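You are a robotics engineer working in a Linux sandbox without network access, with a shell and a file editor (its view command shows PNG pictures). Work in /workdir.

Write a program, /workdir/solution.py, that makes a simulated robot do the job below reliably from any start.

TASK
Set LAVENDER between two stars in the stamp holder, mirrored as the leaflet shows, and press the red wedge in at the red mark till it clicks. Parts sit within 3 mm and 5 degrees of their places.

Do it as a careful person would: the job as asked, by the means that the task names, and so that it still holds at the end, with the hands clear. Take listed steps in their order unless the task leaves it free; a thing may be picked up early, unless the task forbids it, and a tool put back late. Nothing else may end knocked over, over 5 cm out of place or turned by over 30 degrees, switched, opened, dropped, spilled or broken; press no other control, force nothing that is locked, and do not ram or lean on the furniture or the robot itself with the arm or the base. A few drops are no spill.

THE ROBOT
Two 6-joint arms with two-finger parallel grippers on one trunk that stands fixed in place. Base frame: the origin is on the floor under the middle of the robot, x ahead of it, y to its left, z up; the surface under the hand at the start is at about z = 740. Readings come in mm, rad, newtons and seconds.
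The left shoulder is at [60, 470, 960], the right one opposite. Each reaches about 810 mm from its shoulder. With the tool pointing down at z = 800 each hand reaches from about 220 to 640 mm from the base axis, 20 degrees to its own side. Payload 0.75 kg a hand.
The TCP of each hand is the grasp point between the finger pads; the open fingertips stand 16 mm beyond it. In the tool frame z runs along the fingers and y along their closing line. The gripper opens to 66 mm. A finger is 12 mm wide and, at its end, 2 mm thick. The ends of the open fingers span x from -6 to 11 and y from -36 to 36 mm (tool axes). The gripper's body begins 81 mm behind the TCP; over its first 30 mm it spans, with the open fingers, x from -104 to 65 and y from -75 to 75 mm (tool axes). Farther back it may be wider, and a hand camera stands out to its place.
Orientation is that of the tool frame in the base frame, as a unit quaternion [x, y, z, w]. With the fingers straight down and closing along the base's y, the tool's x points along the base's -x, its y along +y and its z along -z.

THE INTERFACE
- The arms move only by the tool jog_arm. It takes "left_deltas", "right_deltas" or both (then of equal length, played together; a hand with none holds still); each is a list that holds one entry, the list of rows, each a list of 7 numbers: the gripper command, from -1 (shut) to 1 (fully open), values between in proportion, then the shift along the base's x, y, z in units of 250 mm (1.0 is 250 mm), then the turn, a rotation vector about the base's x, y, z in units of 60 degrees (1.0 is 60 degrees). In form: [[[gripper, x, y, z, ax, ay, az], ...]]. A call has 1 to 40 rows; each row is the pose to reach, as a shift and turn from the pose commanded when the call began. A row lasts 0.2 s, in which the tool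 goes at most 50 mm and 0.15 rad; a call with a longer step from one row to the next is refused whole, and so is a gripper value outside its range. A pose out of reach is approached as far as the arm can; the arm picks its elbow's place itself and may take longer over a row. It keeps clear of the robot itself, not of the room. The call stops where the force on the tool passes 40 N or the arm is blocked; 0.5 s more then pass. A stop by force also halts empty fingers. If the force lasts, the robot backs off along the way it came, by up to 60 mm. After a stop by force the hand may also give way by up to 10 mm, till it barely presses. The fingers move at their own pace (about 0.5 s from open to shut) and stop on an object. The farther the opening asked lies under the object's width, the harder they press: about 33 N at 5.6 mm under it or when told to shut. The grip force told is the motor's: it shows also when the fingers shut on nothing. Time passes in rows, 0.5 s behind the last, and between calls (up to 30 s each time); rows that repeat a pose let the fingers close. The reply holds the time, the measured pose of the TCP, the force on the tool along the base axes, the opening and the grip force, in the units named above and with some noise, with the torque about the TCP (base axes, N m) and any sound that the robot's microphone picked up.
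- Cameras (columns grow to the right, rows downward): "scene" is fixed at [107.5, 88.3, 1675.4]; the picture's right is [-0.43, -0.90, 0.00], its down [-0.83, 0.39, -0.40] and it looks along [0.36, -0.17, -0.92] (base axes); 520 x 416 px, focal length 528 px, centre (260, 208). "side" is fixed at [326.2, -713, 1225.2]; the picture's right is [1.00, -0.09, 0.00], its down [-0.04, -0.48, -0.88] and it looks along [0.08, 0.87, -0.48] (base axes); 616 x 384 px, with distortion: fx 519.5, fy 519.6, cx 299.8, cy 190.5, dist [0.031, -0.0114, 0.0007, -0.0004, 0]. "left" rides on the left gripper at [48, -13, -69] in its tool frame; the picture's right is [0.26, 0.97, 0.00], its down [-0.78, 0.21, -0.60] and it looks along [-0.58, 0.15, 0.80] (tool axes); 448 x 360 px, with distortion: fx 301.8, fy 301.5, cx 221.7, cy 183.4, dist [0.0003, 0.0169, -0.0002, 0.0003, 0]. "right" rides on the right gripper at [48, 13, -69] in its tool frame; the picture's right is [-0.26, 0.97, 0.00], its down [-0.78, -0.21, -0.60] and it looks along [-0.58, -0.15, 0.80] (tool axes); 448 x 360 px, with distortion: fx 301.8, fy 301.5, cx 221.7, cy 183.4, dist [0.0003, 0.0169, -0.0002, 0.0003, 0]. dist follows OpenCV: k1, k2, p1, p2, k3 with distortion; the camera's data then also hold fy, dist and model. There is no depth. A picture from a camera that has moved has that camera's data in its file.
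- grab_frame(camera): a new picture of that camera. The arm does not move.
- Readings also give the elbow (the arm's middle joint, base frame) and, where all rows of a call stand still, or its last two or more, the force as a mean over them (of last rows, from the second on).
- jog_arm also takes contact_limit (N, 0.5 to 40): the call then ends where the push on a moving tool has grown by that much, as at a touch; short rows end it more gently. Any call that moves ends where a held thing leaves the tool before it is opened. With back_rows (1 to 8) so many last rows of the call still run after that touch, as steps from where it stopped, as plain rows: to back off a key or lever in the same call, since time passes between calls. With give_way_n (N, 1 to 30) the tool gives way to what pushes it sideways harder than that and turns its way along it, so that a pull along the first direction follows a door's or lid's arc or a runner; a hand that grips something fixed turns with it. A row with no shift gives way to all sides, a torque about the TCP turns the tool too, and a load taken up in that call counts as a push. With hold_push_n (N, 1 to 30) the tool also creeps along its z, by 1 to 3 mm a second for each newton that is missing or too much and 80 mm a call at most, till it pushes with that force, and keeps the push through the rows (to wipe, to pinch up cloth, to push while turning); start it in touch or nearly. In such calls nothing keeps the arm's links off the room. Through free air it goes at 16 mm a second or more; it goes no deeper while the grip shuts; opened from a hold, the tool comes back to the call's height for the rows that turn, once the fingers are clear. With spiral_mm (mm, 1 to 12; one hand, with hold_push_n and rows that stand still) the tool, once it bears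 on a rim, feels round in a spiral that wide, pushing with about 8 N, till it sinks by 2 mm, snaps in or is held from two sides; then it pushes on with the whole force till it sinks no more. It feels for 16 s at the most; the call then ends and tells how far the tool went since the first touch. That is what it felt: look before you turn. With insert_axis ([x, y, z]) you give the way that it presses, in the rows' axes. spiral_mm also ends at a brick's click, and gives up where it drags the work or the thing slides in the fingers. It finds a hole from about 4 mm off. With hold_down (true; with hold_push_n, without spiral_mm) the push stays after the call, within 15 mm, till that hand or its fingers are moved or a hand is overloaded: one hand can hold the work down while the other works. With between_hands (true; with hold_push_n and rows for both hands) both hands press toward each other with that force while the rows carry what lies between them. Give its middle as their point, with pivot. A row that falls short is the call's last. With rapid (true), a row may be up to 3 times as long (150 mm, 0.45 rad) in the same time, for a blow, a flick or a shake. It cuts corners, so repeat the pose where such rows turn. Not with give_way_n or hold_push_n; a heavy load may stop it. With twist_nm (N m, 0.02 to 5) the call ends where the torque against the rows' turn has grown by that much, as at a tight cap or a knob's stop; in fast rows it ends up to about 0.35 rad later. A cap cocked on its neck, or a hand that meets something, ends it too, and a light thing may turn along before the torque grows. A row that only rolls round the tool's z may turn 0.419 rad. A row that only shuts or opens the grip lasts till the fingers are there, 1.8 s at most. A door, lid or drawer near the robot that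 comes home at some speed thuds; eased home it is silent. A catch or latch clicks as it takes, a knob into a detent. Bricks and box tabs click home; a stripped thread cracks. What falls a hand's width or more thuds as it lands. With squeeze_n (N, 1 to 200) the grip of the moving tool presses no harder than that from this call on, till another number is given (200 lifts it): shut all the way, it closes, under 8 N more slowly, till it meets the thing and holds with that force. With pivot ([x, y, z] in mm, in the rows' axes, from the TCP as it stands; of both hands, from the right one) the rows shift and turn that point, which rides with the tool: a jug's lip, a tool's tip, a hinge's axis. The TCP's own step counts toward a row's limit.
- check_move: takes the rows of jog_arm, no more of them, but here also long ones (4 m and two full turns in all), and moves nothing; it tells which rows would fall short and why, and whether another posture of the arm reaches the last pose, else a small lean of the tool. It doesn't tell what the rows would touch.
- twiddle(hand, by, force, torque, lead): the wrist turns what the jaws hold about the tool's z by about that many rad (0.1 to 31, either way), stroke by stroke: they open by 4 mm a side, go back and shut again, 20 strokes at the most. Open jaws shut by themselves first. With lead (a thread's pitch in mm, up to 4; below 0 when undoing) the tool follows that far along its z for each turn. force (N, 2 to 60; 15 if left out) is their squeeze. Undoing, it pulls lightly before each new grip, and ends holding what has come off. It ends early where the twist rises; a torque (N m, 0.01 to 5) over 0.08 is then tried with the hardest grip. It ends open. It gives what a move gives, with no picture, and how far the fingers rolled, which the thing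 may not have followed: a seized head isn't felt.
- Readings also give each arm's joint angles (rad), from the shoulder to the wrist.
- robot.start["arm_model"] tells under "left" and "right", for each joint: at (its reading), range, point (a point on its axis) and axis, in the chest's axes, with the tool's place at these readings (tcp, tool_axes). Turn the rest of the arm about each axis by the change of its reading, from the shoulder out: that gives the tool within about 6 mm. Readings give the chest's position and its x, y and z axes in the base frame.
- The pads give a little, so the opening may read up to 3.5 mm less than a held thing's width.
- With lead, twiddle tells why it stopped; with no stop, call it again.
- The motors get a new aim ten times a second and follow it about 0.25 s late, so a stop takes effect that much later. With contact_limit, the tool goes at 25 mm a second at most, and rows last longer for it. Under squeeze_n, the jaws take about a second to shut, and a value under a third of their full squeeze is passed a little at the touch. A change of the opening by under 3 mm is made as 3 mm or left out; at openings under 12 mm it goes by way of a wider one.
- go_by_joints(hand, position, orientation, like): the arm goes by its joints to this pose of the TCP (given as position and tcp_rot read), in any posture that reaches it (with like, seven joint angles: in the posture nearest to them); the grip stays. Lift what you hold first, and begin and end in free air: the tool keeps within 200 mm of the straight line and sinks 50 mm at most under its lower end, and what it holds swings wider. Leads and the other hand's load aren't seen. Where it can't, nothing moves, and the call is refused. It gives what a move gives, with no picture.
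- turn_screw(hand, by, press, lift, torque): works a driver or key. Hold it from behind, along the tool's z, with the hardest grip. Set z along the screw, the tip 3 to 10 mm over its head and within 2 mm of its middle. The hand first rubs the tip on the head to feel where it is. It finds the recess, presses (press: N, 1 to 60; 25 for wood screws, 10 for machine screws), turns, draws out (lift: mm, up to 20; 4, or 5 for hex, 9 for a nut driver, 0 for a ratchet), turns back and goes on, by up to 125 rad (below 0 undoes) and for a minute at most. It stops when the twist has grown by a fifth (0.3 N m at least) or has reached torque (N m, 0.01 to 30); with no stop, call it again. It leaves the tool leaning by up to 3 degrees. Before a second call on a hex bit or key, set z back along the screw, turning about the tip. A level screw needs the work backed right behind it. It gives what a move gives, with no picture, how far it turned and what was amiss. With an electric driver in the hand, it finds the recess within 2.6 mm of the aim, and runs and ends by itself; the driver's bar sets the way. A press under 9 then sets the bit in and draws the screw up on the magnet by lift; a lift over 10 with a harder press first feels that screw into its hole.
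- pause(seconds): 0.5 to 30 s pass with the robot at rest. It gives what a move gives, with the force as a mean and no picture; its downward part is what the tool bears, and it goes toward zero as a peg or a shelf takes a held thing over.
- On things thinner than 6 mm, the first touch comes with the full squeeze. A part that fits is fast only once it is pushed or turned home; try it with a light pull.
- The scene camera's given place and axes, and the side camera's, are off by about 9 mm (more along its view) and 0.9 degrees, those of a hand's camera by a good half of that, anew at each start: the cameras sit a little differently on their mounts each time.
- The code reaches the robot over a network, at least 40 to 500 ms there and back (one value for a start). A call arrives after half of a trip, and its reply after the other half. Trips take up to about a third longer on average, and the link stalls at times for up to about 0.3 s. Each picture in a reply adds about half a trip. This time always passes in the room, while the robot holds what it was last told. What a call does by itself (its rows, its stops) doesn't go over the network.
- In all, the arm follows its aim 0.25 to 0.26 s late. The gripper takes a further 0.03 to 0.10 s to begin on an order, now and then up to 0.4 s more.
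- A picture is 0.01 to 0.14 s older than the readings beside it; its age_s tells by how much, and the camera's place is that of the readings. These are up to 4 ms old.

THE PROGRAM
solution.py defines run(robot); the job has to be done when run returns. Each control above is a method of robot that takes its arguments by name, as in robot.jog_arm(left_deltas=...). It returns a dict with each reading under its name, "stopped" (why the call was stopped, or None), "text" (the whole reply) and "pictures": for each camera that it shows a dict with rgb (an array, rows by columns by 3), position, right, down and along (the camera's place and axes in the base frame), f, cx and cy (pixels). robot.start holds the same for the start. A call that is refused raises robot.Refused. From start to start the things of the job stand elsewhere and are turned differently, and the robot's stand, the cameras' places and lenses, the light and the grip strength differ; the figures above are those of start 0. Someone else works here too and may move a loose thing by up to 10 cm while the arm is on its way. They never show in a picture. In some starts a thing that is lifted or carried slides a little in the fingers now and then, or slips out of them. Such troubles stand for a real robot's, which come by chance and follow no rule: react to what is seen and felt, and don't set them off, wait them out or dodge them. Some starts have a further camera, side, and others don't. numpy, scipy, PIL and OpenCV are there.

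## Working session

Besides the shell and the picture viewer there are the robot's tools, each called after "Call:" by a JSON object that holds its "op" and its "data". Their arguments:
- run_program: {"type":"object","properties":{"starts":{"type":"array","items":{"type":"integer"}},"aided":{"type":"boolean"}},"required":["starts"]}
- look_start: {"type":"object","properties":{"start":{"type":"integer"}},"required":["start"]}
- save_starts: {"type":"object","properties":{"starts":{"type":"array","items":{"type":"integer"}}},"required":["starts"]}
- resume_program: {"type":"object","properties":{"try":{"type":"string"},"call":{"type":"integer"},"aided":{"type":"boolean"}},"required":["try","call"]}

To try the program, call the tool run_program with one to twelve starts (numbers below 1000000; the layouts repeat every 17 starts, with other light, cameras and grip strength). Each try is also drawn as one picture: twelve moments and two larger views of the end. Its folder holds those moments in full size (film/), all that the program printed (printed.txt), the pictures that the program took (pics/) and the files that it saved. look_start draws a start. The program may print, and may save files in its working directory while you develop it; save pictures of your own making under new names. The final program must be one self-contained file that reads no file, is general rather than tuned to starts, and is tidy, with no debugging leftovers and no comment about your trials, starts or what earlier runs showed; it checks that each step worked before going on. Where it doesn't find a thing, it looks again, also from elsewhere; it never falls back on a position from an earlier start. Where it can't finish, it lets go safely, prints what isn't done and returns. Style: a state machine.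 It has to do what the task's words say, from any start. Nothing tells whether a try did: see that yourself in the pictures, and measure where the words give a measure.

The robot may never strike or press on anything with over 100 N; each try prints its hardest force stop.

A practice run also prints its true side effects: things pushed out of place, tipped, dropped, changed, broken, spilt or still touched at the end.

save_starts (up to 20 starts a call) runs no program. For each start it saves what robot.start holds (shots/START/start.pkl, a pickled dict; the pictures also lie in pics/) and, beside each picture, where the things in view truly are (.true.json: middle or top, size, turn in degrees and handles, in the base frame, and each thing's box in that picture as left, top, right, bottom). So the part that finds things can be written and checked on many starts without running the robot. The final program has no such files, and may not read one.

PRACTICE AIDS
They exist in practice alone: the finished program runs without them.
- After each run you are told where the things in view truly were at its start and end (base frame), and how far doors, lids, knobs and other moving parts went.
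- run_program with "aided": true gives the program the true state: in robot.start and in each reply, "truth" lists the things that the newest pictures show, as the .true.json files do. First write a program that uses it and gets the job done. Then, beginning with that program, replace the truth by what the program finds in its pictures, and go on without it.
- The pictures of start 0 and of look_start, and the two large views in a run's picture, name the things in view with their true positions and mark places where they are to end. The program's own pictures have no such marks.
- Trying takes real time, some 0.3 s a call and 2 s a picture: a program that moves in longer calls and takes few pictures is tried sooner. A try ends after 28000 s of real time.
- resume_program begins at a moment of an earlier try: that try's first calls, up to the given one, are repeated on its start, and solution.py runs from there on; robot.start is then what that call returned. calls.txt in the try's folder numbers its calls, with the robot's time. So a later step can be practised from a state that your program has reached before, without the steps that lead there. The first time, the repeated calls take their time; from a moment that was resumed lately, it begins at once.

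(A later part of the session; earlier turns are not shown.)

```bash
cd /workdir; cat src/p4_world.py
```

```text
# ---------------------------------------------------------------- the map

ARM_STATES = len(ERROR_SPREAD)
PIXEL_AXES = np.eye(2)


def middle_equations(view, body, blob):
    """Like Edges.equations, for the middle of a blob."""
    point = np.tile(body.position, (2, 1))
    gradients = view.gradients(point, PIXEL_AXES)
    weights = np.full(2, (1 + 1.5 * view.scale(body.position)) ** -2)
    return (view.project(body.position) - blob.middle, weights, np.c_[gradients, np.zeros((2, 3))],
            -np.c_[gradients, np.cross(point - view.eye, gradients)])


def overlap(view, body, blob):
    """Intersection over union of a body's outline and a blob."""
    hull = cv2.convexHull(view.project(body.corners()).astype(np.float32))
    seen = blob.hull.astype(np.float32)
    common = cv2.intersectConvexConvex(hull, seen)[0]
    return common / (cv2.contourArea(hull) + cv2.contourArea(seen) - common)


def find_pose(view, body, blob, others):
    """Finds on which side a small thing rests and how it is turned."""
    trials = []
    for favour, rest in ((0.04, RESTS[0]), (0, RESTS[1]), (0, RESTS[3])):
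        place = view.on_plane(blob.middle, body.resting(rest, (0, 0))[2, 3])[0]
        guesses = []
        for yaw in range(0, 180, 10):
            body.pose = body.resting(rot_z(yaw * DEG) @ rest, place)
            guesses.append((overlap(view, body, blob), body.pose))
        body.pose = max(guesses, key=lambda guess: guess[0])[1]
        support = fit_body(view, body, others, (3, 3, 0.5, 0.01, 0.01, 0.2), 2.5 * view.scale(place) + 1)
        trials.append((0.5 * support + overlap(view, body, blob) + favour, support, body.pose, rest))
    _, support, pose, rest = max(trials, key=lambda trial: trial[0])
    turn = pose[:3, :3] @ rest.T
    body.pose = body.resting(rot_z(math.atan2(turn[1, 0], turn[0, 0])) @ rest, pose[:3, 3])
    body.posed = support > 0.5


def read_block(view, body, others):
    """Finds out on which end of a block its letter is and, if that is the top, reads it."""
    towards = apply(inv(body.pose), view.eye)
    end = math.copysign(1, towards[2])
    facing = (abs(towards[2]) - BLOCK_HALF[2]) / norm(towards)
    face = apply(body.pose, grid(np.linspace(-6, 6, 13), np.linspace(-9, 9, 19), (end * BLOCK_HALF[2],)))
    sharpness = min(view.scale(body.position) * facing, 2.0)
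    if (facing < 0.3 or sharpness < 0.55 or not view.shows(face).all()
            or any(other.hides(view.eye, face).any() for other in others if other is not body)):
        return
    dark, bright = np.percentile(sample(view.rgb[..., 0], view.project(face)[None]), (8, 85))
    if sharpness > body.letter_end_seen:
        body.letter_end_seen = sharpness
        if (dark < 0.68 * bright) != (end > 0):
            body.pose = body.resting(body.pose[:3, :3] @ RESTS[5], body.position)
    if not body.upright or sharpness < 0.75:
        return
    (best, (letter, turned)), (second, _) = sorted((score, key) for key, (score, _)
                                                   in match_letters(view, body.pose).items())[:-3:-1]
    certainty = (best - second) * sharpness * (best > 0.68)
    if certainty > max(0.04, 0.6 * body.certainty):
        body.letter, body.certainty = letter, certainty
        body.pose = body.pose @ frame(rot_z(math.pi * turned))


def find_leaflet(view):
    """The leaflet's foot as a frame, x into the leaflet: the nearest long edge between table and white paper."""
    paper = cv2.morphologyEx((view.labels == WHITE).astype(np.uint8), cv2.MORPH_OPEN, square(3))
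    table = cv2.morphologyEx((view.labels == TABLE).astype(np.uint8), cv2.MORPH_OPEN, square(5))
    rim = cv2.dilate(paper, square(3)) & cv2.dilate(table, square(5)) & (1 - paper)
    points = view.on_plane(np.argwhere(rim)[:, ::-1], TABLE_Z)[:, :2]
    points = points[(points[:, 0] > WORK_AREA[0][0]) & (norm(points, axis=1) < 1300)]
    lines = []
    for yaw in np.arange(-45, 45.1, 1) * DEG:
        depth, side = (points @ rot_z(yaw)[:2, :2]).T
        for foot in np.arange(350, 900, 3):
            bins = np.unique(np.round(side[abs(depth - foot) < 3] / 10)) * 10
            if len(bins) > 25:
                within = abs(bins - bins[:, None] - LEAFLET_HALF_WIDTH) <= LEAFLET_HALF_WIDTH
                lines.append((within.sum(1).max(), foot, yaw, bins[within[within.sum(1).argmax()]]))
    lines = [line for line in lines if line[0] > 25]
    if not lines:
        return None
    poses = [(count, frame(rot_z(yaw), rot_z(yaw) @ (foot, (bins[0] + bins[-1]) / 2, TABLE_Z)))
             for count, foot, yaw, bins in lines]
    return max(poses, key=lambda entry: entry[0] - entry[1][0, 3] / 8)[1]


def find_holder(view):
    """The holder's pose from a picture that shows all of it, x towards the red mark."""
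    for blob in sorted(view.patches(view.labels == BROWN), key=lambda blob: -blob.count):
        outline = view.on_plane(blob.hull, TABLE_Z + 1.4 * HOLDER_HALF[2])[:, :2]
        middle, sides, angle = cv2.minAreaRect(outline.astype(np.float32))
        if not (175 < max(sides) < 250 and 30 < min(sides) < 85 and blob.on_table() > 0.35):
            continue
        poses = [frame(rot_z((angle + 90 * (sides[1] > sides[0]) + turn) * DEG), (*middle, TABLE_Z + HOLDER_HALF[2]))
                 for turn in (0, 180)]
        mark = grid((MARK_X - 14, MARK_X + 14), (-14, 14), (HOLDER_HALF[2],))
        reds = [view.share(view.silhouette(apply(pose, mark)) > 0, RED) for pose in poses]
        if max(reds) > 2 * min(reds) + 0.03:
            return poses[np.argmax(reds)]
    return None


class World:
    """The things and the arms' errors, with their joint covariance."""

    def __init__(self, robot):
        self.robot = robot
        self.errors = np.zeros((len(HANDS), ARM_STATES))
        self.arms = {hand: Arm(robot, hand, errors) for hand, errors in zip(HANDS, self.errors)}
        self.last_posture = {hand: np.zeros(6) for hand in HANDS}
        self.covariance = np.diag(np.tile(ERROR_SPREAD, len(HANDS)) ** 2)
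        self.bodies = []
        self.holder = self.leaflet = None
        self.row = []
        self.held = None

    # -- bookkeeping

    def states(self, thing):
        if isinstance(thing, Arm):
            return HANDS.index(thing.hand) * ARM_STATES + np.arange(ARM_STATES)
        return self.errors.size + 3 * self.bodies.index(thing) + np.arange(3)

    def add(self, body, doubt, turn_doubt=0.3):
        self.bodies.append(body)
        self.covariance = np.pad(self.covariance, (0, 3))
        self.doubt(body, doubt, turn_doubt)

    def doubt(self, body, doubt, turn_doubt):
        self.covariance[self.states(body), self.states(body)] += np.square([doubt, doubt, turn_doubt])

    def remove(self, body):
        states = self.states(body)
        self.covariance = np.delete(np.delete(self.covariance, states, 0), states, 1)
        self.bodies.remove(body)
        if body is self.holder:
            self.holder = None

    def loose(self):
        return [body for body in self.bodies if body is not self.holder]

    def everything(self):
        """All bodies, with those in the holder and in a hand brought up to date."""
        carried = [(body, self.holder.pose) for body in self.row if self.holder]
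        if self.held:
            carried.append((self.held, self.held.arm.tool()))
        for body, carrier in carried:
            body.pose = carrier @ body.seat
        return self.bodies + [body for body, _ in carried]

    def shift(self, step):
        self.errors += step[:self.errors.size].reshape(self.errors.shape)
        for body, (x, y, yaw) in zip(self.bodies, step[self.errors.size:].reshape(-1, 3)):
            body.pose = nudged(body.pose, (x, y, 0, 0, 0, yaw))

    # -- the scene camera

    def scan(self):
        """Compares the map with a picture of the scene camera, and adds and drops things to suit it."""
        view = View(self.robot.grab_frame(camera="scene")["pictures"]["scene"])
        if self.leaflet is None:
            self.leaflet = find_leaflet(view)
        blobs = view.islands()
        self.align_scene(view, blobs)
        pose = find_holder(view)
        if self.holder and pose is not None:
            step = step_between(self.holder.pose, pose)
            if norm(step[:3]) > 9 or abs(step[5]) > 5 * DEG:
                self.remove(self.holder)
        if not self.holder and pose is not None:
            self.holder = Body(BROWN, pose[:3, 3])
            self.holder.pose, self.holder.posed = pose, True
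            self.add(self.holder, 5, 2.5 * DEG)
        for body in self.loose():
            if view.shows(body.corners()).all() and view.share(view.silhouette(body.corners()) > 0, TABLE) > 0.65:
                self.remove(body)
        self.discover(view, blobs, 4)
        touching = view.patches(view.labels == WOOD) + view.patches(view.labels == RED)
        self.discover(view, [blob for blob in touching
                             if blob.material and blob.on_table() > 0.45 and blob.area() < 2600], 6)

    def align_scene(self, view, blobs):
        """Corrects the scene camera's pose by the things that the hand cameras have placed."""
        start, x, spread = view.pose, np.zeros(6), np.r_[[9.0] * 3, [DEG] * 3]
        for limit in (20, 12, 8):
            rows = [middle_equations(view, body, blob) for body in self.loose() for blob in blobs
                    if body.posed and blob.material == body.material and norm(blob.place() - body.position) < limit]
            if rows:
                misses, weights, _, by_camera = map(np.concatenate, zip(*rows))
                by_x = by_camera * spread
                x -= np.linalg.solve(by_x.T * weights @ by_x + np.eye(6), by_x.T * weights @ misses + x)
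                view.pose = nudged(start, spread * x)

    def discover(self, view, blobs, doubt):
        """Adds a thing for each blob that no known thing explains. Tells whether there was one."""
        known = np.zeros_like(view.labels)
        for body in self.everything():
            if view.local(body.corners())[:, 2].min() > 5:
                known |= view.silhouette(body.corners())
        fresh = [blob for blob in blobs if (blob.mask & known).sum() < 0.3 * blob.count
                 and (self.leaflet is None or self.leaflet_distances(blob.place()[None])[0] > 5)]
        for blob in fresh:
            self.add(Body(blob.material, blob.place()), doubt)
        return bool(fresh)

    # -- the hand cameras

    def look(self, arm):
        """Takes a picture with a hand's camera and brings the map up to date with it."""
        view = arm.picture()
        self.loosen(arm)
        if self.held and self.held.arm is arm:
            self.measure_held(view)
        blobs = view.islands()
        for last in (False, False, True):
            total, covariance, edges = self.adjust(arm, view, blobs)
            upset = self.drop_doubtful(view, edges)
            if last or not upset:
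                self.apply_doubts(upset, covariance)
                break
            self.shift(-total)
            self.apply_doubts(upset, self.covariance)
            view.pose = arm.tool() @ arm.mount
        if self.discover(view, blobs, 4):
            _, self.covariance, edges = self.adjust(arm, view, blobs)
        view.supports = {found.body: found.support() for found in edges if found.expected >= 8}
        for body in self.loose():
            if body.posed and body.material == WOOD:
                read_block(view, body, self.everything())
        return view

    def loosen(self, arm):
        """The local part of an arm's errors fades as the arm leaves the posture of its last picture."""
        kept = 0.97 * math.exp(-norm((arm.joints - self.last_posture[arm.hand]) / 0.6) ** 2)
        self.last_posture[arm.hand] = arm.joints
        states = self.states(arm)[LOCAL_ERRORS]
        arm.errors[LOCAL_ERRORS] *= kept
        self.covariance[states] *= kept
        self.covariance[:, states] *= kept
        self.covariance[states, states] += (1 - kept ** 2) * ERROR_SPREAD[LOCAL_ERRORS] ** 2

    def place_camera(self, arm, view):
        """Sets the view's pose from the arm's errors; returns how it moves with them."""
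        def camera(errors):
            return true_tool(arm.hand, arm.joints, errors) @ arm.mount
        view.pose = camera(arm.errors)
        return slopes(camera, arm.errors)

    def by_state(self, arm, by_errors, body, equations):
        _, _, by_body, by_camera = equations
        slope = np.zeros((len(by_body), len(self.covariance)))
        slope[:, self.states(arm)] = by_camera @ by_errors
        slope[:, self.states(body)] = by_body[:, [0, 1, 5]]
        return slope

    def pair_up(self, arm, view, blobs):
        """The set of pairs of thing and blob that agrees best with the map, grown from every likely first pair."""
        by_errors = self.place_camera(arm, view)
        bodies = [body for body in self.loose() if view.local(body.position)[2] > 40
                  and (abs(view.project(body.position) - view.centre) < view.size).all()]
        if not bodies or not blobs:
            return []
        rows = [middle_equations(view, body, blobs[0]) for body in bodies]
        slope = np.vstack([self.by_state(arm, by_errors, body, row) for body, row in zip(bodies, rows)])
        prior = slope @ self.covariance @ slope.T + np.diag(1 / np.concatenate([row[1] for row in rows]))
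        middles = np.array([blob.middle for blob in blobs])
        alike = np.array([[body.material == blob.material for blob in blobs] for body in bodies])
        index = np.arange(2 * len(bodies)).reshape(-1, 2)

        def distances(expected, spread):
            misses = middles - expected[index][:, None]
            return np.einsum("ija,iab,ijb->ij", misses, inv(spread[index[:, :, None], index[:, None]]), misses)

        start = view.project(np.array([body.position for body in bodies])).ravel()
        best = (0, [])
        for seed in np.argwhere(alike & (distances(start, prior) < 12)):
            expected, spread, free, pairs, score = start, prior, alike.copy(), [], 0
            i, j = seed
            while True:
                costs = np.where(free, distances(expected, spread), np.inf)
                if pairs:
                    i, j = np.unravel_index(costs.argmin(), costs.shape)
                if costs[i, j] > 12:
                    break
                gain = spread[:, index[i]] @ inv(spread[np.ix_(index[i], index[i])])
                expected = expected + gain @ (middles[j] - expected[index[i]])
                spread = spread - gain @ spread[index[i]] + 1e-6 * np.eye(len(spread))
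                free[i], free[:, j] = False, False
                pairs.append((bodies[i], blobs[j]))
                score += 14 - costs[i, j]
            best = max(best, (score, pairs), key=lambda entry: entry[0])
        return best[1]

    def adjust(self, arm, view, blobs):
        """Fits the state to a picture: first to the blobs' middles, then to ever closer edges."""
        pairs = self.pair_up(arm, view, blobs)
        prior, total = inv(self.covariance), np.zeros(len(self.covariance))

        def improve(edges):
            by_errors = self.place_camera(arm, view)
            information, pull = prior.copy(), prior @ total
            for body, rows in ([(body, middle_equations(view, body, blob)) for body, blob in pairs]
                               + [(found.body, found.equations()) for found in edges]):
                slope = self.by_state(arm, by_errors, body, rows)
                information += slope.T * rows[1] @ slope
                pull += slope.T * rows[1] @ rows[0]
            step = -np.linalg.solve(information, pull)
            self.shift(step)
            total[:] += step
            return inv(information), self.place_camera(arm, view)

        improve([])
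        covariance, by_errors = improve([])
        for body, blob in pairs:
            if not body.posed and view.scale(body.position) > 0.95:
                before = body.position.copy()
                find_pose(view, body, blob, [other for other in self.everything() if other.posed])
                total[self.states(body)[:2]] += (body.position - before)[:2]
        reaches = {}
        for body in self.bodies:
            near = view.local(body.corners())[:, 2]
            if body.posed and 50 < near.max() and near.min() < 420:
                edges = Edges(view, body, self.everything(), 2)
                if len(edges.points) > 5:
                    slope = self.by_state(arm, by_errors, body, edges.equations())
                    doubt = np.sqrt(np.percentile((slope @ covariance * slope).sum(1), 80))
                    reaches[body] = min(2 + 3 * doubt, 22 if body is self.holder else 6 * view.scale(body.position))
        edges = []
        for turn in range(len(narrowing(max([2, *reaches.values()])))):
            others = self.everything()
            edges = [Edges(view, body, others, max(2.0, reach * 0.6 ** turn)) for body, reach in reaches.items()]
            improve(edges)
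            covariance, _ = improve(edges)
        return total, (covariance + covariance.T) / 2, edges

    def drop_doubtful(self, view, edges):
        """The things that the picture doesn't show where the map has them, each with whether it is gone outright."""
        upset = {found.body: False for found in edges if found.expected >= 14 and found.support() < 0.4}
        for body in self.loose():
            if view.shows(body.corners(), 8).sum() >= 6 and view.scale(body.position) > 0.7:
                inner = apply(body.pose, CORNERS * (body.half * 0.7 if body.posed else 12))
                if view.share(view.silhouette(inner) > view.covered, TABLE) > (0.6 if body.posed else 0.9):
                    upset[body] = True
        return upset

    def apply_doubts(self, upset, covariance):
        self.covariance = covariance
        for body, gone in upset.items():
            if gone:
                self.remove(body)
            elif body is self.holder:
                self.doubt(body, 5, 3 * DEG)
            else:
                self.doubt(body, 5, 0.3)
                body.forget()

    def measure_held(self, view):
        """Finds how the held thing sits between the fingers."""
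        body, tool = self.held, self.held.arm.tool()
        view.pose = tool @ body.arm.mount
        start, trials = tool @ body.seat, []
        for spread, reach in (((1.5, 0.4, 1.5, 0.015, 0.05, 0.015), 7), ((5, 0.5, 5, 0.02, 0.25, 0.02), 26)):
            body.pose = start
            trials.append((fit_body(view, body, [], spread, reach, tool[:3, :3]), body.pose))
            if trials[0][0] > 0.85:
                break
        body.support, body.pose = max(trials, key=lambda trial: trial[0])
        if body.support > 0.5:
            body.seat = inv(tool) @ body.pose

    # -- room to move

    def leaflet_distances(self, points):
        depth, side, height = apply(inv(self.leaflet), points).T
        before = height * math.sin(LEAFLET_LEAN) - depth * math.cos(LEAFLET_LEAN)
        return np.max([before, abs(side) - LEAFLET_HALF_WIDTH, height - LEAFLET_HEIGHT], 0)

    def room(self, points, obstacles):
        """The least distance of these points from the furniture, the leaflet and these bodies."""
        least = min(points[:, 2].min() - TABLE_Z, WALL_X - points[:, 0].max(),
                    np.max([points[:, 0] - STAND_EDGE_X, points[:, 2] - STAND_Z], 0).min())
        if self.leaflet is not None:
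            least = min(least, self.leaflet_distances(points).min() - 6)
        low = points[points[:, 2] < TABLE_Z + 100]
        for body in obstacles if len(low) else ():
            if norm(low[:, :2] - body.position[:2], axis=1).min() < norm(body.half) + 50:
                least = min(least, body.distances(low).min())
        return min(least, 45.0)

    def clearance(self, tool, opening, handled=None):
        """The room round the gripper; the fingers may touch the handled thing and pass along the row."""
        others = [body for body in self.everything() if body is not self.held and body is not handled]
        beside = [body for body in others if handled is None or body not in self.row]
        return min(self.room(apply(tool, finger_points(opening)), beside),
                   self.room(apply(tool, GRIPPER_BODY), others) - 7)
```

```bash
cd /workdir; cat src/p5_plan.py replay.py jd.py ed.py truth.py
```

```text
# ---------------------------------------------------------------- planning

POINTING_DOWN = np.diag([-1.0, 1.0, -1.0])
PAD_MIDDLE = np.array([1.5, 0.0, FINGERTIP])
GRASP_DEPTH = 8.5
PITCHES = (0, 12, -12, 22, -22, 30, -30, 36, -36, 45, -45, 52, -52)
SPARE_OPENING = 14.0
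HOVER = 38.0


class Grasp:
    """A hand and its tool's pose in the frame of the thing that it holds."""

    def __init__(self, arm, body, rest, quarter, pitch):
        half = abs(rest) @ body.half
        turn = rot_z(quarter * 90 * DEG) @ POINTING_DOWN @ rot_y(pitch * DEG)
        tip = np.array([0, 0, max(half[2] - GRASP_DEPTH, 0)])
        self.arm, self.pitch = arm, pitch
        self.tool = frame(rest.T) @ frame(turn, tip - turn @ PAD_MIDDLE)
        self.width = 2 * half[1 - quarter % 2]


def grasps_of(world, body, rests):
    return [Grasp(arm, body, rest, quarter, pitch)
            for arm in world.arms.values() for rest in rests for quarter in range(4) for pitch in PITCHES]


def hover_over(tool):
    """Where the tool waits and looks before it goes down to this pose."""
    way = np.array([0, 0, 1]) - tool[:3, 2]
    return shifted(tool, HOVER * way / way[2])


def effort(world, body, arm, tool, opening):
    """How awkward it is to have the tool at this pose, with room for the hover; infinite where it can't be."""
    if tool[2, 2] > -0.57 or abs(tool[2, 1]) > 0.1:
        return math.inf
    q = arm.reaches(tool)
    if q is None or arm.reaches(hover_over(tool)) is None:
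        return math.inf
    room = world.clearance(tool, opening, body)
    if room < 0.8:
        return math.inf
    stretch = norm(wrist_offset(arm.hand, tool))
    return ((math.acos(min(-tool[2, 2], 1)) / (30 * DEG)) ** 2 + max(0, stretch - 565) / 20 + 2 / room
            + max(0, abs(q[5]) - 2.6) + max(0, 0.6 - q[4]) * 3)


def free_spots(world, body, count=5):
    """Places on the table with room round them, spread over what the arms reach."""
    places = grid(np.arange(290, 560, 20), np.arange(-420, 421, 20), (TABLE_Z + 13,))
    others = [other for other in world.bodies if other is not body]
    room = np.min([other.distances(places) for other in others] + [np.full(len(places), 70)], 0)
    spots = []
    for wish in ((330, 0), (350, 90), (350, -90), (390, 260), (390, -260))[:count]:
        scores = room - 0.25 * norm(places[:, :2] - wish, axis=1) - 1000 * (room < 30)
        for spot in spots:
            scores -= 1000 * (norm(places - spot, axis=1) < 45)
        spots.append(places[scores.argmax()])
    return spots


def plan_move(world, body, goals):
    """The next move of a thing towards one of its goal poses, as (grasp, pose to take it at, pose to leave it in).

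    It searches backwards from the goals through resting poses on the table. Returns None if there is no way.
    """
    grasps = grasps_of(world, body, RESTS[:1] if body.upright else RESTS)
    known = {}

    def cost(key, pose, grasp):
        if (key, grasp) not in known:
            known[key, grasp] = effort(world, body, grasp.arm, pose @ grasp.tool, grasp.width + SPARE_OPENING)
        return known[key, grasp]

    def cheapest(grasp, poses):
        return min(((cost(key, pose, grasp) + rest, pose) for key, pose, rest in poses),
                   key=lambda entry: entry[0], default=(math.inf, None))

    here = [(("here", slack), nudged(body.pose, (0, 0, 0, 0, 0, slack * DEG)), abs(slack) / 5)
            for slack in (0, 10, -10, 20, -20)]
    ends = [(("goal", i), pose, rest) for i, (pose, rest) in enumerate(goals)]
    usable = [grasp for grasp in grasps if abs(grasp.tool[1, 1]) > 0.9 and abs(grasp.pitch) < 40]
    stages = [body.resting(rot_z(yaw * DEG) @ rest, spot) for spot in free_spots(world, body)
              for rest in (RESTS[:1] if body.upright else RESTS[:5]) for yaw in range(0, 360, 30)]
    for _ in range(5):
        onward = {grasp: cheapest(grasp, ends) for grasp in usable}
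        onward = {grasp: entry for grasp, entry in onward.items() if entry[0] < math.inf}
        moves = [(rest + taking[0], grasp, taking[1], target) for grasp, (rest, target) in onward.items()
                 for taking in [cheapest(grasp, here)] if taking[0] < math.inf]
        if moves:
            return min(moves, key=lambda move: move[0])[1:]
        ends = [(i, pose, min((cost(i, pose, grasp) + rest for grasp, (rest, _) in onward.items()), default=math.inf))
                for i, pose in enumerate(stages)]
        ends, usable = [end for end in ends if end[2] < math.inf], grasps
    return None


def plan_view(world, arm, point, distance, variety=0):
    """A tool pose whose camera has this point in the free part of its picture, or None."""
    bearing = math.atan2(*(point - SHOULDER[arm.hand])[1::-1])
    sight = arm.mount[:3, 3] + distance * arm.mount[:3, :3] @ (0, -0.25, 0.97)
    swings = np.roll((0, 50, -50), variety)
    for pitch, swing in itertools.product((10, -5, -20, -35, -50), swings):
        turn = rot_z(bearing + swing * DEG) @ POINTING_DOWN @ rot_y(pitch * DEG)
        tool = frame(turn, point - turn @ sight)
        if (arm.reaches(tool) is not None and norm(wrist_offset(arm.hand, tool)) < REACH - 15
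                and world.clearance(tool, FULL_OPENING) > 30):
            return tool
    return None


def lifted(arm, q, height, back):
    """The joint angles with the tool so much higher and nearer to the shoulder."""
    tool = raised(forward(arm.hand, q), height)
    wrist = wrist_offset(arm.hand, tool)
    back += max(0, norm(wrist) - REACH + 5)
    return inverse(arm.hand, shifted(tool, -back * wrist * (1, 1, 0) / norm(wrist[:2])))


def plan_route(world, arm, goal):
    """Joint angles to pass through on the way to a goal, clear of everything known."""
    held = world.held if world.held and world.held.arm is arm else None
    others = [body for body in world.everything() if body is not held]

    def room(q):
        tool = true_tool(arm.hand, q, arm.errors)
        load = world.room(apply(tool @ held.seat, CORNERS * held.half), others) if held else math.inf
        return min(world.clearance(tool, round(arm.width)), load)

    def least_room(path):
        least = math.inf
        for a, b in zip([arm.joints] + path, path):
            steps = math.ceil(abs(b - a) @ (20, 20, 15, 7, 8, 5)) + 1
            least = min(least, *map(room, np.linspace(a, b, steps + 1)[1:]))
        return least

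    enough = min(22.0, room(arm.joints) - 1, room(goal) - 1)
    near = abs(goal - arm.joints).max() < 0.25
    routes = []
    for height, back in ((0, 0), (30, 0), (65, 0), (65, 110), (130, 0), (130, 150), (230, 150))[0 if near else 1:]:
        path = [lifted(arm, q, height, back) for q in (arm.joints, goal) if height] + [goal]
        if back:
            path = [lifted(arm, arm.joints, 40, 0), *path[:2], lifted(arm, goal, 40, 0), goal]
        routes.append((least_room(path), path))
        if routes[-1][0] >= enough:
            break
    return max(routes, key=lambda route: route[0])[1]


def parking(hand):
    return np.array([math.copysign(50 * DEG, SHOULDER[hand][1]), -0.33, 1.95, 0.0, 1.5, 0.0])


"""replay.py RUN [call numbers to draw]: runs solution.py against the logged replies"""
import sys,pickle,os,cv2,numpy as np,glob
run=glob.glob('/workdir/runs/'+sys.argv[1])[0]; draw=[int(a) for a in sys.argv[2:] if a.isdigit()]
log=pickle.load(open(run+'/log.pkl','rb'))
def un(o):
    o=dict(o)
    if o.get('pictures'): o['pictures']={c:dict(p,rgb=cv2.imdecode(p['rgb'],1)) for c,p in o['pictures'].items()}
    return o
class Stop(BaseException): pass
class Mock:
    mock=1
    class Refused(Exception): pass
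    def __init__(s): s.start=un(log[0][2]); s.i=0
    def __getattr__(s,n):
        def g(**k):
            s.i+=1
            if s.i>=len(log) or (draw and s.i>max(draw)+1 and 'all' not in sys.argv): raise Stop
            if log[s.i][0]!=n or log[s.i][1].get('camera')!=k.get('camera'): print('diverged at',s.i,n,log[s.i][0]); raise Stop
            return un(log[s.i][2])
        return g
os.makedirs('/tmp/rp',exist_ok=True); os.chdir('/tmp/rp')
src=open(run+'/solution.py' if 'old' in sys.argv else '/workdir/solution.py').read()
G={'__name__':'sol'};exec(compile(src,'solution.py','exec'),G)
PAL=np.array([[80,160,80],[120,210,240],[30,70,130],[0,0,255],[40,40,40],[255,255,255]],np.uint8)
ims=[]
def picture(w,v,n,sc=1.5):
    base=PAL[v.labels] if 'labels' in sys.argv else v.rgb[...,::-1].astype(np.uint8)
    im=cv2.resize(base,None,fx=sc,fy=sc,interpolation=cv2.INTER_CUBIC)
    f=lambda p:tuple(int(x) for x in np.clip((p+0.5)*sc-0.5,-5000,5000)*16)
    for b in w.everything():
        P,_,_,o=b.edge_points(v)
        if not len(P): continue
        W=G['apply'](b.pose,P)
        for p in v.project(W[v.local(W)[:,2]>15]): cv2.circle(im,f(p),10,(255,255,0) if b.posed else (255,0,255),-1,cv2.LINE_AA,4)
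        if v.local(b.position)[2]>20: cv2.putText(im,b.letter or '',tuple(x//16+14 for x in f(v.project(b.position))),0,.5,(0,0,255),1)
    for c in cv2.findContours(v.covered,cv2.RETR_EXTERNAL,cv2.CHAIN_APPROX_SIMPLE)[0]: cv2.polylines(im,[(c*sc).astype(np.int32)],True,(0,255,255),1)
    cv2.putText(im,str(n),(5,20),0,.7,(255,255,255),2)
    return cv2.resize(im,(672,540))
def hook(w,arm,v,n):
    if n in draw: ims.append(picture(w,v,n))
    if n in draw and os.environ.get('X'): exec(open('/workdir/'+os.environ['X']).read(),dict(G,w=w,arm=arm,v=v,n=n))
G['HOOK']=hook
try: G['run'](Mock())
except Stop: pass
if ims:
    c=3 if len(ims)>4 else 2 if len(ims)>1 else 1
    while len(ims)%c: ims.append(ims[0]*0)
    cv2.imwrite('/workdir/v/a.png',np.vstack([np.hstack(ims[i:i+c]) for i in range(0,len(ims),c)]))
import sys,pickle,glob,os
import numpy as np
os.chdir('/tmp');exec(open('/workdir/src/p1_base.py').read())
np.set_printoptions(precision=2,suppress=True,linewidth=200,sign=' ',floatmode='fixed')
log=pickle.load(open(glob.glob('/workdir/runs/'+sys.argv[1])[0]+'/log.pkl','rb'));h=sys.argv[2];a,b=int(sys.argv[3]),int(sys.argv[4])
cmd=None;q0=np.zeros(6);c0=np.zeros(6)
for i,(n,k,o) in enumerate(log):
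    if n=='go_by_joints' and k['hand']==h: cmd=frame(Rotation.from_quat(k['orientation']).as_matrix(),k['position'])
    rows=0
    if n=='jog_arm' and h+'_deltas' in k and cmd is not None:
        r=np.array(k[h+'_deltas'][0][-1]);cmd=nudged(cmd,np.r_[r[1:4]*250,r[4:]*60*DEG]);rows=len(k[h+'_deltas'][0])
    if cmd is None: continue
    if n=='grab_frame':
        continue
        if k['camera']!=h: continue
        p=o['pictures'][h];T=frame(Rotation.from_matrix(np.column_stack([p['right'],p['down'],p['along']])).as_matrix(),p['position'])@inv(CAMERA_MOUNT[h]);t=0
    else: T=frame(Rotation.from_quat(o[h+'_tcp_rot']).as_matrix(),o[h+'_position']);t=o['clock']
    q=np.array(o[h+'_joint angles'])[[0,1,3,4,5,6]]*([-1,1,1,-1,1,-1] if h=='left' else 1);c=inverse(h,cmd)
    if a<=i<=b: print(i,n[:4],'%2d %6.1f'%(rows,t),'dc',(c-c0)/DEG,'dq',(q-q0)/DEG,'lag',(c-q)/DEG,'fk',step_between(forward(h,q),T)[:3],'tau',loads(h,q)[3:5])
    q0,c0=q,c
def sub(f,a,b):
    f='/workdir/src/'+f; s=open(f).read(); assert s.count(a)==1,(f,a,s.count(a)); open(f,'w').write(s.replace(a,b))
def cut(f,a,b,new):
    f='/workdir/src/'+f; s=open(f).read(); assert s.count(a)==1,(f,a,s.count(a)); i=s.index(a); j=s.index(b,i+len(a)); open(f,'w').write(s[:i]+new+s[j:])
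import json,glob
def things(s):
    T={}
    for f in glob.glob(f'/workdir/shots/{s%17}/pics/*.true.json'):
        for t in json.load(open(f))['things']: T[tuple(t['centre'])]=t
    return list(T.values())
```

View /workdir/start0/pics/000_scene.png

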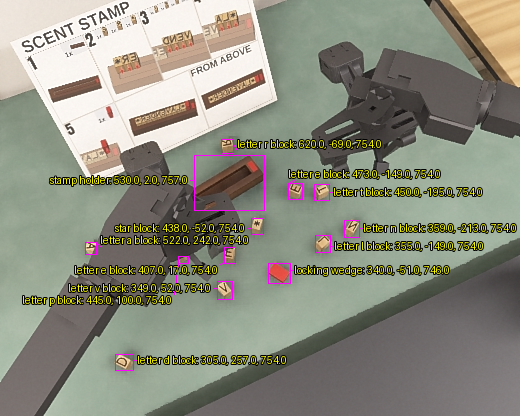

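```bash
cd /workdir; ls runs/012_start5; cat runs/012_start5/dev.txt | tail -120
```

```text
calls.txt
dev.txt
film
film.png
log.pkl
pics
printed.txt
solution.py
  look 20 left corr [0.1 0.2 0.8] [0.1 0.3 0.3] sup H0.9 V1.0 n 15 
  look 23 left corr [-0.2 -1.1  0.2] [-0.1 -0.2  0. ] sup D1.0 A1.0 V1.0 n 15 
mount [ 3.4  -2.66  4.48 -0.01  0.    0.  ]
  look 30 right corr [ 3.9 -7.2  3.1] [2.3 0.5 2.6] sup H1.0 T1.0 N0.9 W0.9 *1.0 L1.0 n 15 
  look 33 right corr [-2.  -0.3 -1.7] [-0.1 -0.5  0.2] sup H1.0 E1.0 T1.0 N1.0 L0.9 E0.8 ?0.9 n 15 
  look 36 right corr [ 1.1  0.5 -0.7] [0.2 0.1 0.1] sup H0.6 *1.0 *0.9 P0.8 M0.9 V1.1 n 15 
  look 39 right corr [ 0.1 -1.8  0. ] [-0.1 -0.1 -0. ] sup R0.9 n 15 
PLAN * left 0 True 0.1
  look 45 left corr [1.1 1.3 0.4] [ 0.3 -0.1 -0. ] sup W0.6 *1.0 *1.0 P1.0 n 15 
  look 49 left corr [-0.  -0.2  0. ] [ 0. -0. -0.] sup W0.7 *1.0 *1.0 n 15 
pick miss [-1.26  1.73 -1.22  0.31  0.38  0.06]
closed 20.9 32.3
  look 56 left corr [0.  0.1 0.2] [-0.  0. -0.] sup W0.7 *1.0 n 14 held 0.95
seat change [-0.24  0.15 -0.35 -0.01 -1.06 -0.53] 20.9
  look 59 left corr [-0.1  0.4 -0.7] [-0.1  0.6 -0.1] sup H1.0 *1.0 E0.8 P1.0 V1.0 n 14 held 0.95
hover bottom [-70.71  -1.95  23.01] turn [-0.11 -0.18 -0.22]
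  pred bottom [-74.56   0.52   7.22] turn [ 0.41 -0.32 -0.16]
  look 62 left corr [ 0.1 -0.  -0.1] [-0.  0. -0.] sup H1.0 *1.0 E1.0 P1.0 V1.0 n 14 held 0.98
8 above bottom [-74.58   1.11   7.08] turn [ 0.56 -0.65 -0.1 ]
  pred bottom [-75.26   1.72   2.17] turn [ 0.23 -0.14  0.14]
  look 65 left corr [-0.1 -0.  -0.1] [-0. -0.  0.] sup H1.0 *1.0 P1.0 V1.0 n 14 held 0.98
2.5 above bottom [-74.35   2.01   2.18] turn [ 0.34 -0.26  0.17]
  pred bottom [-75.78  -1.01   0.8 ] turn [-0.12  0.05 -0.06]
  pred bottom [-75.08   0.46   2.83] turn [0.2  0.05 0.09]
  look 69 left corr [ 0.  -0.   0.1] [-0.  0.  0.] sup H1.0 *1.0 P1.0 V1.0 n 14 held 1.00
2 above bottom [-74.62   1.53   2.88] turn [ 0.75 -0.01  0.17] [-6.5, 4.9, 0.8]
  pred bottom [-73.97   1.28   0.37] turn [ 0.31 -0.04  0.04] [-6.7, 4.4, 5.6]
  look 72 left corr [-0.   0.1 -0.1] [ 0. -0.  0.] sup H1.0 *1.0 P1.0 V1.0 n 14 held 1.00
5 in bottom [-73.6    0.93  -0.12] turn [0.5  0.14 0.27]
  pred bottom [-73.61   0.97 -11.5 ] turn [ 0.24 -0.3  -0.22] [-6.1, 4.0, 3.3]
  pred bottom [-80.04   0.67 -11.43] turn [ 0.26 -0.13 -0.05] [8.9, -5.8, -3.3]
  look 76 left corr [ 0.1 -0.1  0.2] [ 0.  0. -0.] sup H1.0 P1.0 V0.9 n 14 held 0.86
pushed bottom [-76.12  -0.29  -7.68] turn [  0.29 -13.85   0.41] holder moved [ 0.73  0.24  0.    0.    0.   -0.01]
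  look 80 left corr [ 0.2 -0.1  0. ] [ 0.  0. -0.] sup H1.0 L0.8 E0.8 P1.0 V1.0 n 14 
PLAN R right 30 False 1.3
PLAN E right 0 False 1.4
PLAN D left 0 True 0.0
  look 84 left corr [-0.6 -1.3  0.5] [-0.2 -0.5 -0.2] sup H1.0 M1.0 D1.0 V1.0 n 14 
  look 89 left corr [-0.2  0.3  0.2] [-0.  -0.1 -0. ] sup H0.9 M0.9 D1.0 n 14 
pick miss [ 0.59  0.13 -0.15 -0.05 -0.27 -0.12]
closed 20.9 32.4
  look 96 left corr [-0.1 -0.  -0.1] [ 0.1 -0.   0.2] sup H0.9 M0.9 A1.0 V1.0 n 13 held 0.91
seat change [-0.17 -0.12 -0.25  0.04 -1.1   0.09] 20.9
  look 99 left corr [ 0.5 -0.7 -0.3] [ 0.5 -0.   0.2] sup H1.0 *1.0 P0.9 A0.9 V0.9 n 13 held 0.91
hover bottom [-60.75   3.9   25.26] turn [-0.05 -0.25  0.71]
  pred bottom [-58.78   0.41   9.47] turn [ 0.46 -0.05 -0.11]
  look 102 left corr [-0.1  0.2  0.1] [-0.  -0.1  0. ] sup H1.0 *0.9 P1.0 A0.9 V0.9 n 13 held 0.87
8 above bottom [-56.43   0.82  13.05] turn [  0.57 -10.82  -0.02]
  pred bottom [-58.9   -0.2    2.66] turn [ 0.06 -0.4  -0.09]
  look 105 left corr [-0.  -0.3 -0.3] [ 0.1 -0.  -0.1] sup H1.0 P0.9 A0.9 V1.0 n 13 held 0.70
2.5 above bottom [-53.63   0.59   8.53] turn [ 0.6  -8.8  -0.48]
  pred bottom [-55.12  -0.94   3.44] turn [ 0.19 -0.37 -0.38]
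  pred bottom [-55.16  -0.75   3.03] turn [ 0.14 -0.29 -0.21]
  look 109 left corr [-0.3 -0.2  0.2] [-0.  -0.1 -0. ] sup H1.0 P0.9 A0.9 V1.0 n 13 held 0.68
2 above bottom [-54.32   0.06   2.27] turn [  0.09 -12.75  -0.4 ] [-5.0, 2.2, 2.0]
   !! call 111 None ['left hand out of reach, approached as far as the arm can: row 14 (row 14: joint 2 at its end (1 is at the shoulder); short by 3.0 mm and 0.017 rad)']
  pred bottom [-69.03  -9.94  -3.26] turn [ 0.56 -1.04 -0.31] [0.2, -0.1, 1.9]
  look 113 left corr [ 0.2  0.5 -0.3] [-0.1 -0.   0. ] sup H0.0 P0.9 A0.9 V0.7 n 13 held 0.13
5 in bottom [-69.62  -8.84  -3.4 ] turn [ 0.7  -1.06 -0.19]
  pred bottom [-73.97 -16.03  -3.65] turn [ 0.29  0.86 -0.84] [12.8, -8.4, 14.5]
  pred bottom [-73.54 -15.75  -3.86] turn [ 0.01 -0.85 -0.7 ] [-1.5, -0.5, 9.7]
  look 117 left corr [0.6 0.  0.2] [ 0.   0.  -0.1] sup H0.0 P0.8 A0.9 V0.8 n 13 held 0.18
pushed bottom [-73.67 -14.56  -3.86] turn [ 0.13 -0.82 -0.62] holder moved [ 0.02 -0.    0.    0.    0.   -0.  ]
  look 121 left corr [-0.1 -0.   0.2] [-0.  0. -0.] sup H0.0 P0.9 M0.9 A0.9 V0.9 n 13 
PLAN N right 0 False 1.5
PLAN E right 0 False 1.4
PLAN V left 12 True 0.0
  look 124 left corr [-0.2  0.5  0.7] [-0.1  0.1  0.2] sup H0.0 V1.0 n 13 
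  look 129 left corr [-0.2 -0.4 -0. ] [0.  0.1 0.1] sup H0.0 V0.9 n 13 
pick miss [-2.52  3.37  3.32  0.98  0.55 -0.2 ]
closed 20.8 31.9
  look 136 left corr [ 0.  0. -0.] [-0. -0. -0.] sup H0.0 n 12 held 0.98
seat change [-0.65  0.1   0.56 -0.35 -0.74  0.07] 20.8
  look 140 left corr [-0.4  1.2 -1.1] [-0.1  0.1 -0.1] sup H0.9 *1.1 P1.0 n 12 held 0.59
hover bottom [-61.55   8.22  13.21] turn [-2.18  5.73  0.15]
  pred bottom [-47.84  -6.78   5.61] turn [-1.23  3.86  1.58]
  look 143 left corr [-0.  -0.1  0.5] [-0.1  0.2  0.1] sup H0.7 *1.0 P1.0 n 12 held 0.84
8 above bottom [-61.11  -5.8    6.23] turn [-1.45  4.1   1.49]
  pred bottom [-42.29   1.02   1.73] turn [-0.22  2.73 -0.39]
  look 146 left corr [-0.1 -0.1 -0.1] [0. 0. 0.] sup H1.0 *0.9 n 12 held 0.88
2.5 above bottom [-47.34   1.51   1.66] turn [ 0.03  2.6  -0.47]
  pred bottom [-50.95  -3.51   5.53] turn [-0.83  3.48  1.64]
  pred bottom [-42.96   4.13  -2.19] turn [ 0.54  0.66 -0.92]
  look 150 left corr [-0.  -0.2  0. ] [ 0. -0. -0.] sup H0.9 *0.9 n 12 held 0.96
2 above bottom [-45.31   5.04  -1.93] turn [ 0.44  0.37 -0.95] [8.8, -7.1, -1.7]
  pred bottom [-36.91  -0.58  -0.15] turn [ 0.71 -0.25  0.21] [-1.4, 2.4, 1.2]
  look 153 left corr [ 0.3  0.2 -0.2] [ 0.  0. -0.] sup H0.9 *1.0 n 12 held 0.93
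5 in bottom [-38.74   0.25  -0.27] turn [ 0.53 -0.09  0.16]
  pred bottom [-42.16  -0.16 -14.4 ] turn [-0.03  0.29 -0.92] [-6.0, 2.5, 17.3]
  pred bottom [-49.86   0.23 -13.88] turn [-0.42  0.22  0.94] [5.0, -4.3, -1.7]
  look 157 left corr [ 0.3 -0.2  0.2] [0. 0. 0.] sup H1.0 *0.9 n 12 held 0.92
pushed bottom [-50.11   0.6  -13.57] turn [-0.26  0.29  1.07] holder moved [ 0.6  -0.57  0.    0.    0.   -0.  ]
  look 161 left corr [-0.1 -0.3 -0.2] [-0.1 -0.   0. ] sup H0.8 L1.0 *1.0 E0.8 n 12 
PLAN A left 12 True 0.0
  look 165 left corr [-0.4  0.2 -0.2] [ 0.3 -0.3  0.1] sup M0.9 A1.0 n 12 
  look 170 left corr [ 0.4  0.2 -0.1] [ 0.  -0.1 -0. ] sup M0.9 A1.0 n 12 
pick miss [21.1  -4.18  2.97 -0.15 -2.07  0.23]
closed 0.0 25.2
  look 177 left corr [-0.1 -0.   0.4] [-0.   0.1 -0. ] sup M0.9 n 11 held 0.30
seat change [0. 0. 0. 0. 0. 0.] 0.0
  look 180 left corr [ 0.1 -0.6 -0.4] [-0.   0.1  0. ] sup H1.0 *1.0 n 11 held 0.02
hover bottom [-36.46 -10.     7.38] turn [-1.78  1.01  1.  ]
  pred bottom [-24.32   3.73  13.17] turn [ 1.32 -1.04  0.55]
  look 183 left corr [-0.2  0.1 -0.2] [0.1 0.1 0. ] sup H1.0 *1.0 n 11 held 0.00
8 above bottom [-21.01   4.37  12.9 ] turn [ 1.39 -0.91  0.47]
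  pred bottom [-32.39  -3.31   2.91] turn [-0.66 -0.08  0.77]
  look 186 left corr [-0.  -0.1 -0. ] [0. 0. 0.] sup H1.0 *1.0 n 11 held 0.34
2.5 above bottom [-33.17  -2.59   2.91] turn [-0.98 -0.09  0.84]
  pred bottom [-24.24   5.1    1.76] turn [ 1.01  0.47 -0.71]
  pred bottom [-35.23  -5.32   0.9 ] turn [-0.94  0.28  0.52]
  look 190 left corr [0.1 0.  0.2] [ 0.  0. -0.] sup H1.0 *1.0 n 11 held 0.01
2 above bottom [-33.61  -4.55   1.09] turn [-0.94  0.37  0.5 ] [7.2, -5.2, -2.7]
  pred bottom [-26.16   7.24   4.61] turn [ 0.67 -0.7   0.25] [-8.2, 6.6, 11.7]
  look 193 left corr [-0.1 -0.  -0.1] [ 0.  0. -0.] sup H0.7 *1.0 n 11 held 0.02
5 in bottom [-25.63   6.21   4.16] turn [ 0.77 -0.58  0.13]
  pred bottom [-27.94   2.85   1.79] turn [ 0.59 -0.43  0.33] [-7.1, 7.3, 22.1]
  pred bottom [-27.62   2.91   1.97] turn [ 0.69 -0.98  0.2 ] [-4.0, 2.6, 20.6]
  look 197 left corr [-0.  -0.  -0.1] [ 0.1 -0.  -0. ] sup H1.0 *1.0 n 11 held 0.04
pushed bottom [-26.24   3.71   2.1 ] turn [ 0.8  -1.    0.05] holder moved [-0.16  0.43  0.    0.    0.    0.  ]
  look 201 left corr [ 0.2 -0.4 -0.1] [ 0.   0.  -0.1] sup H0.8 *1.0 M0.9 n 11 
```

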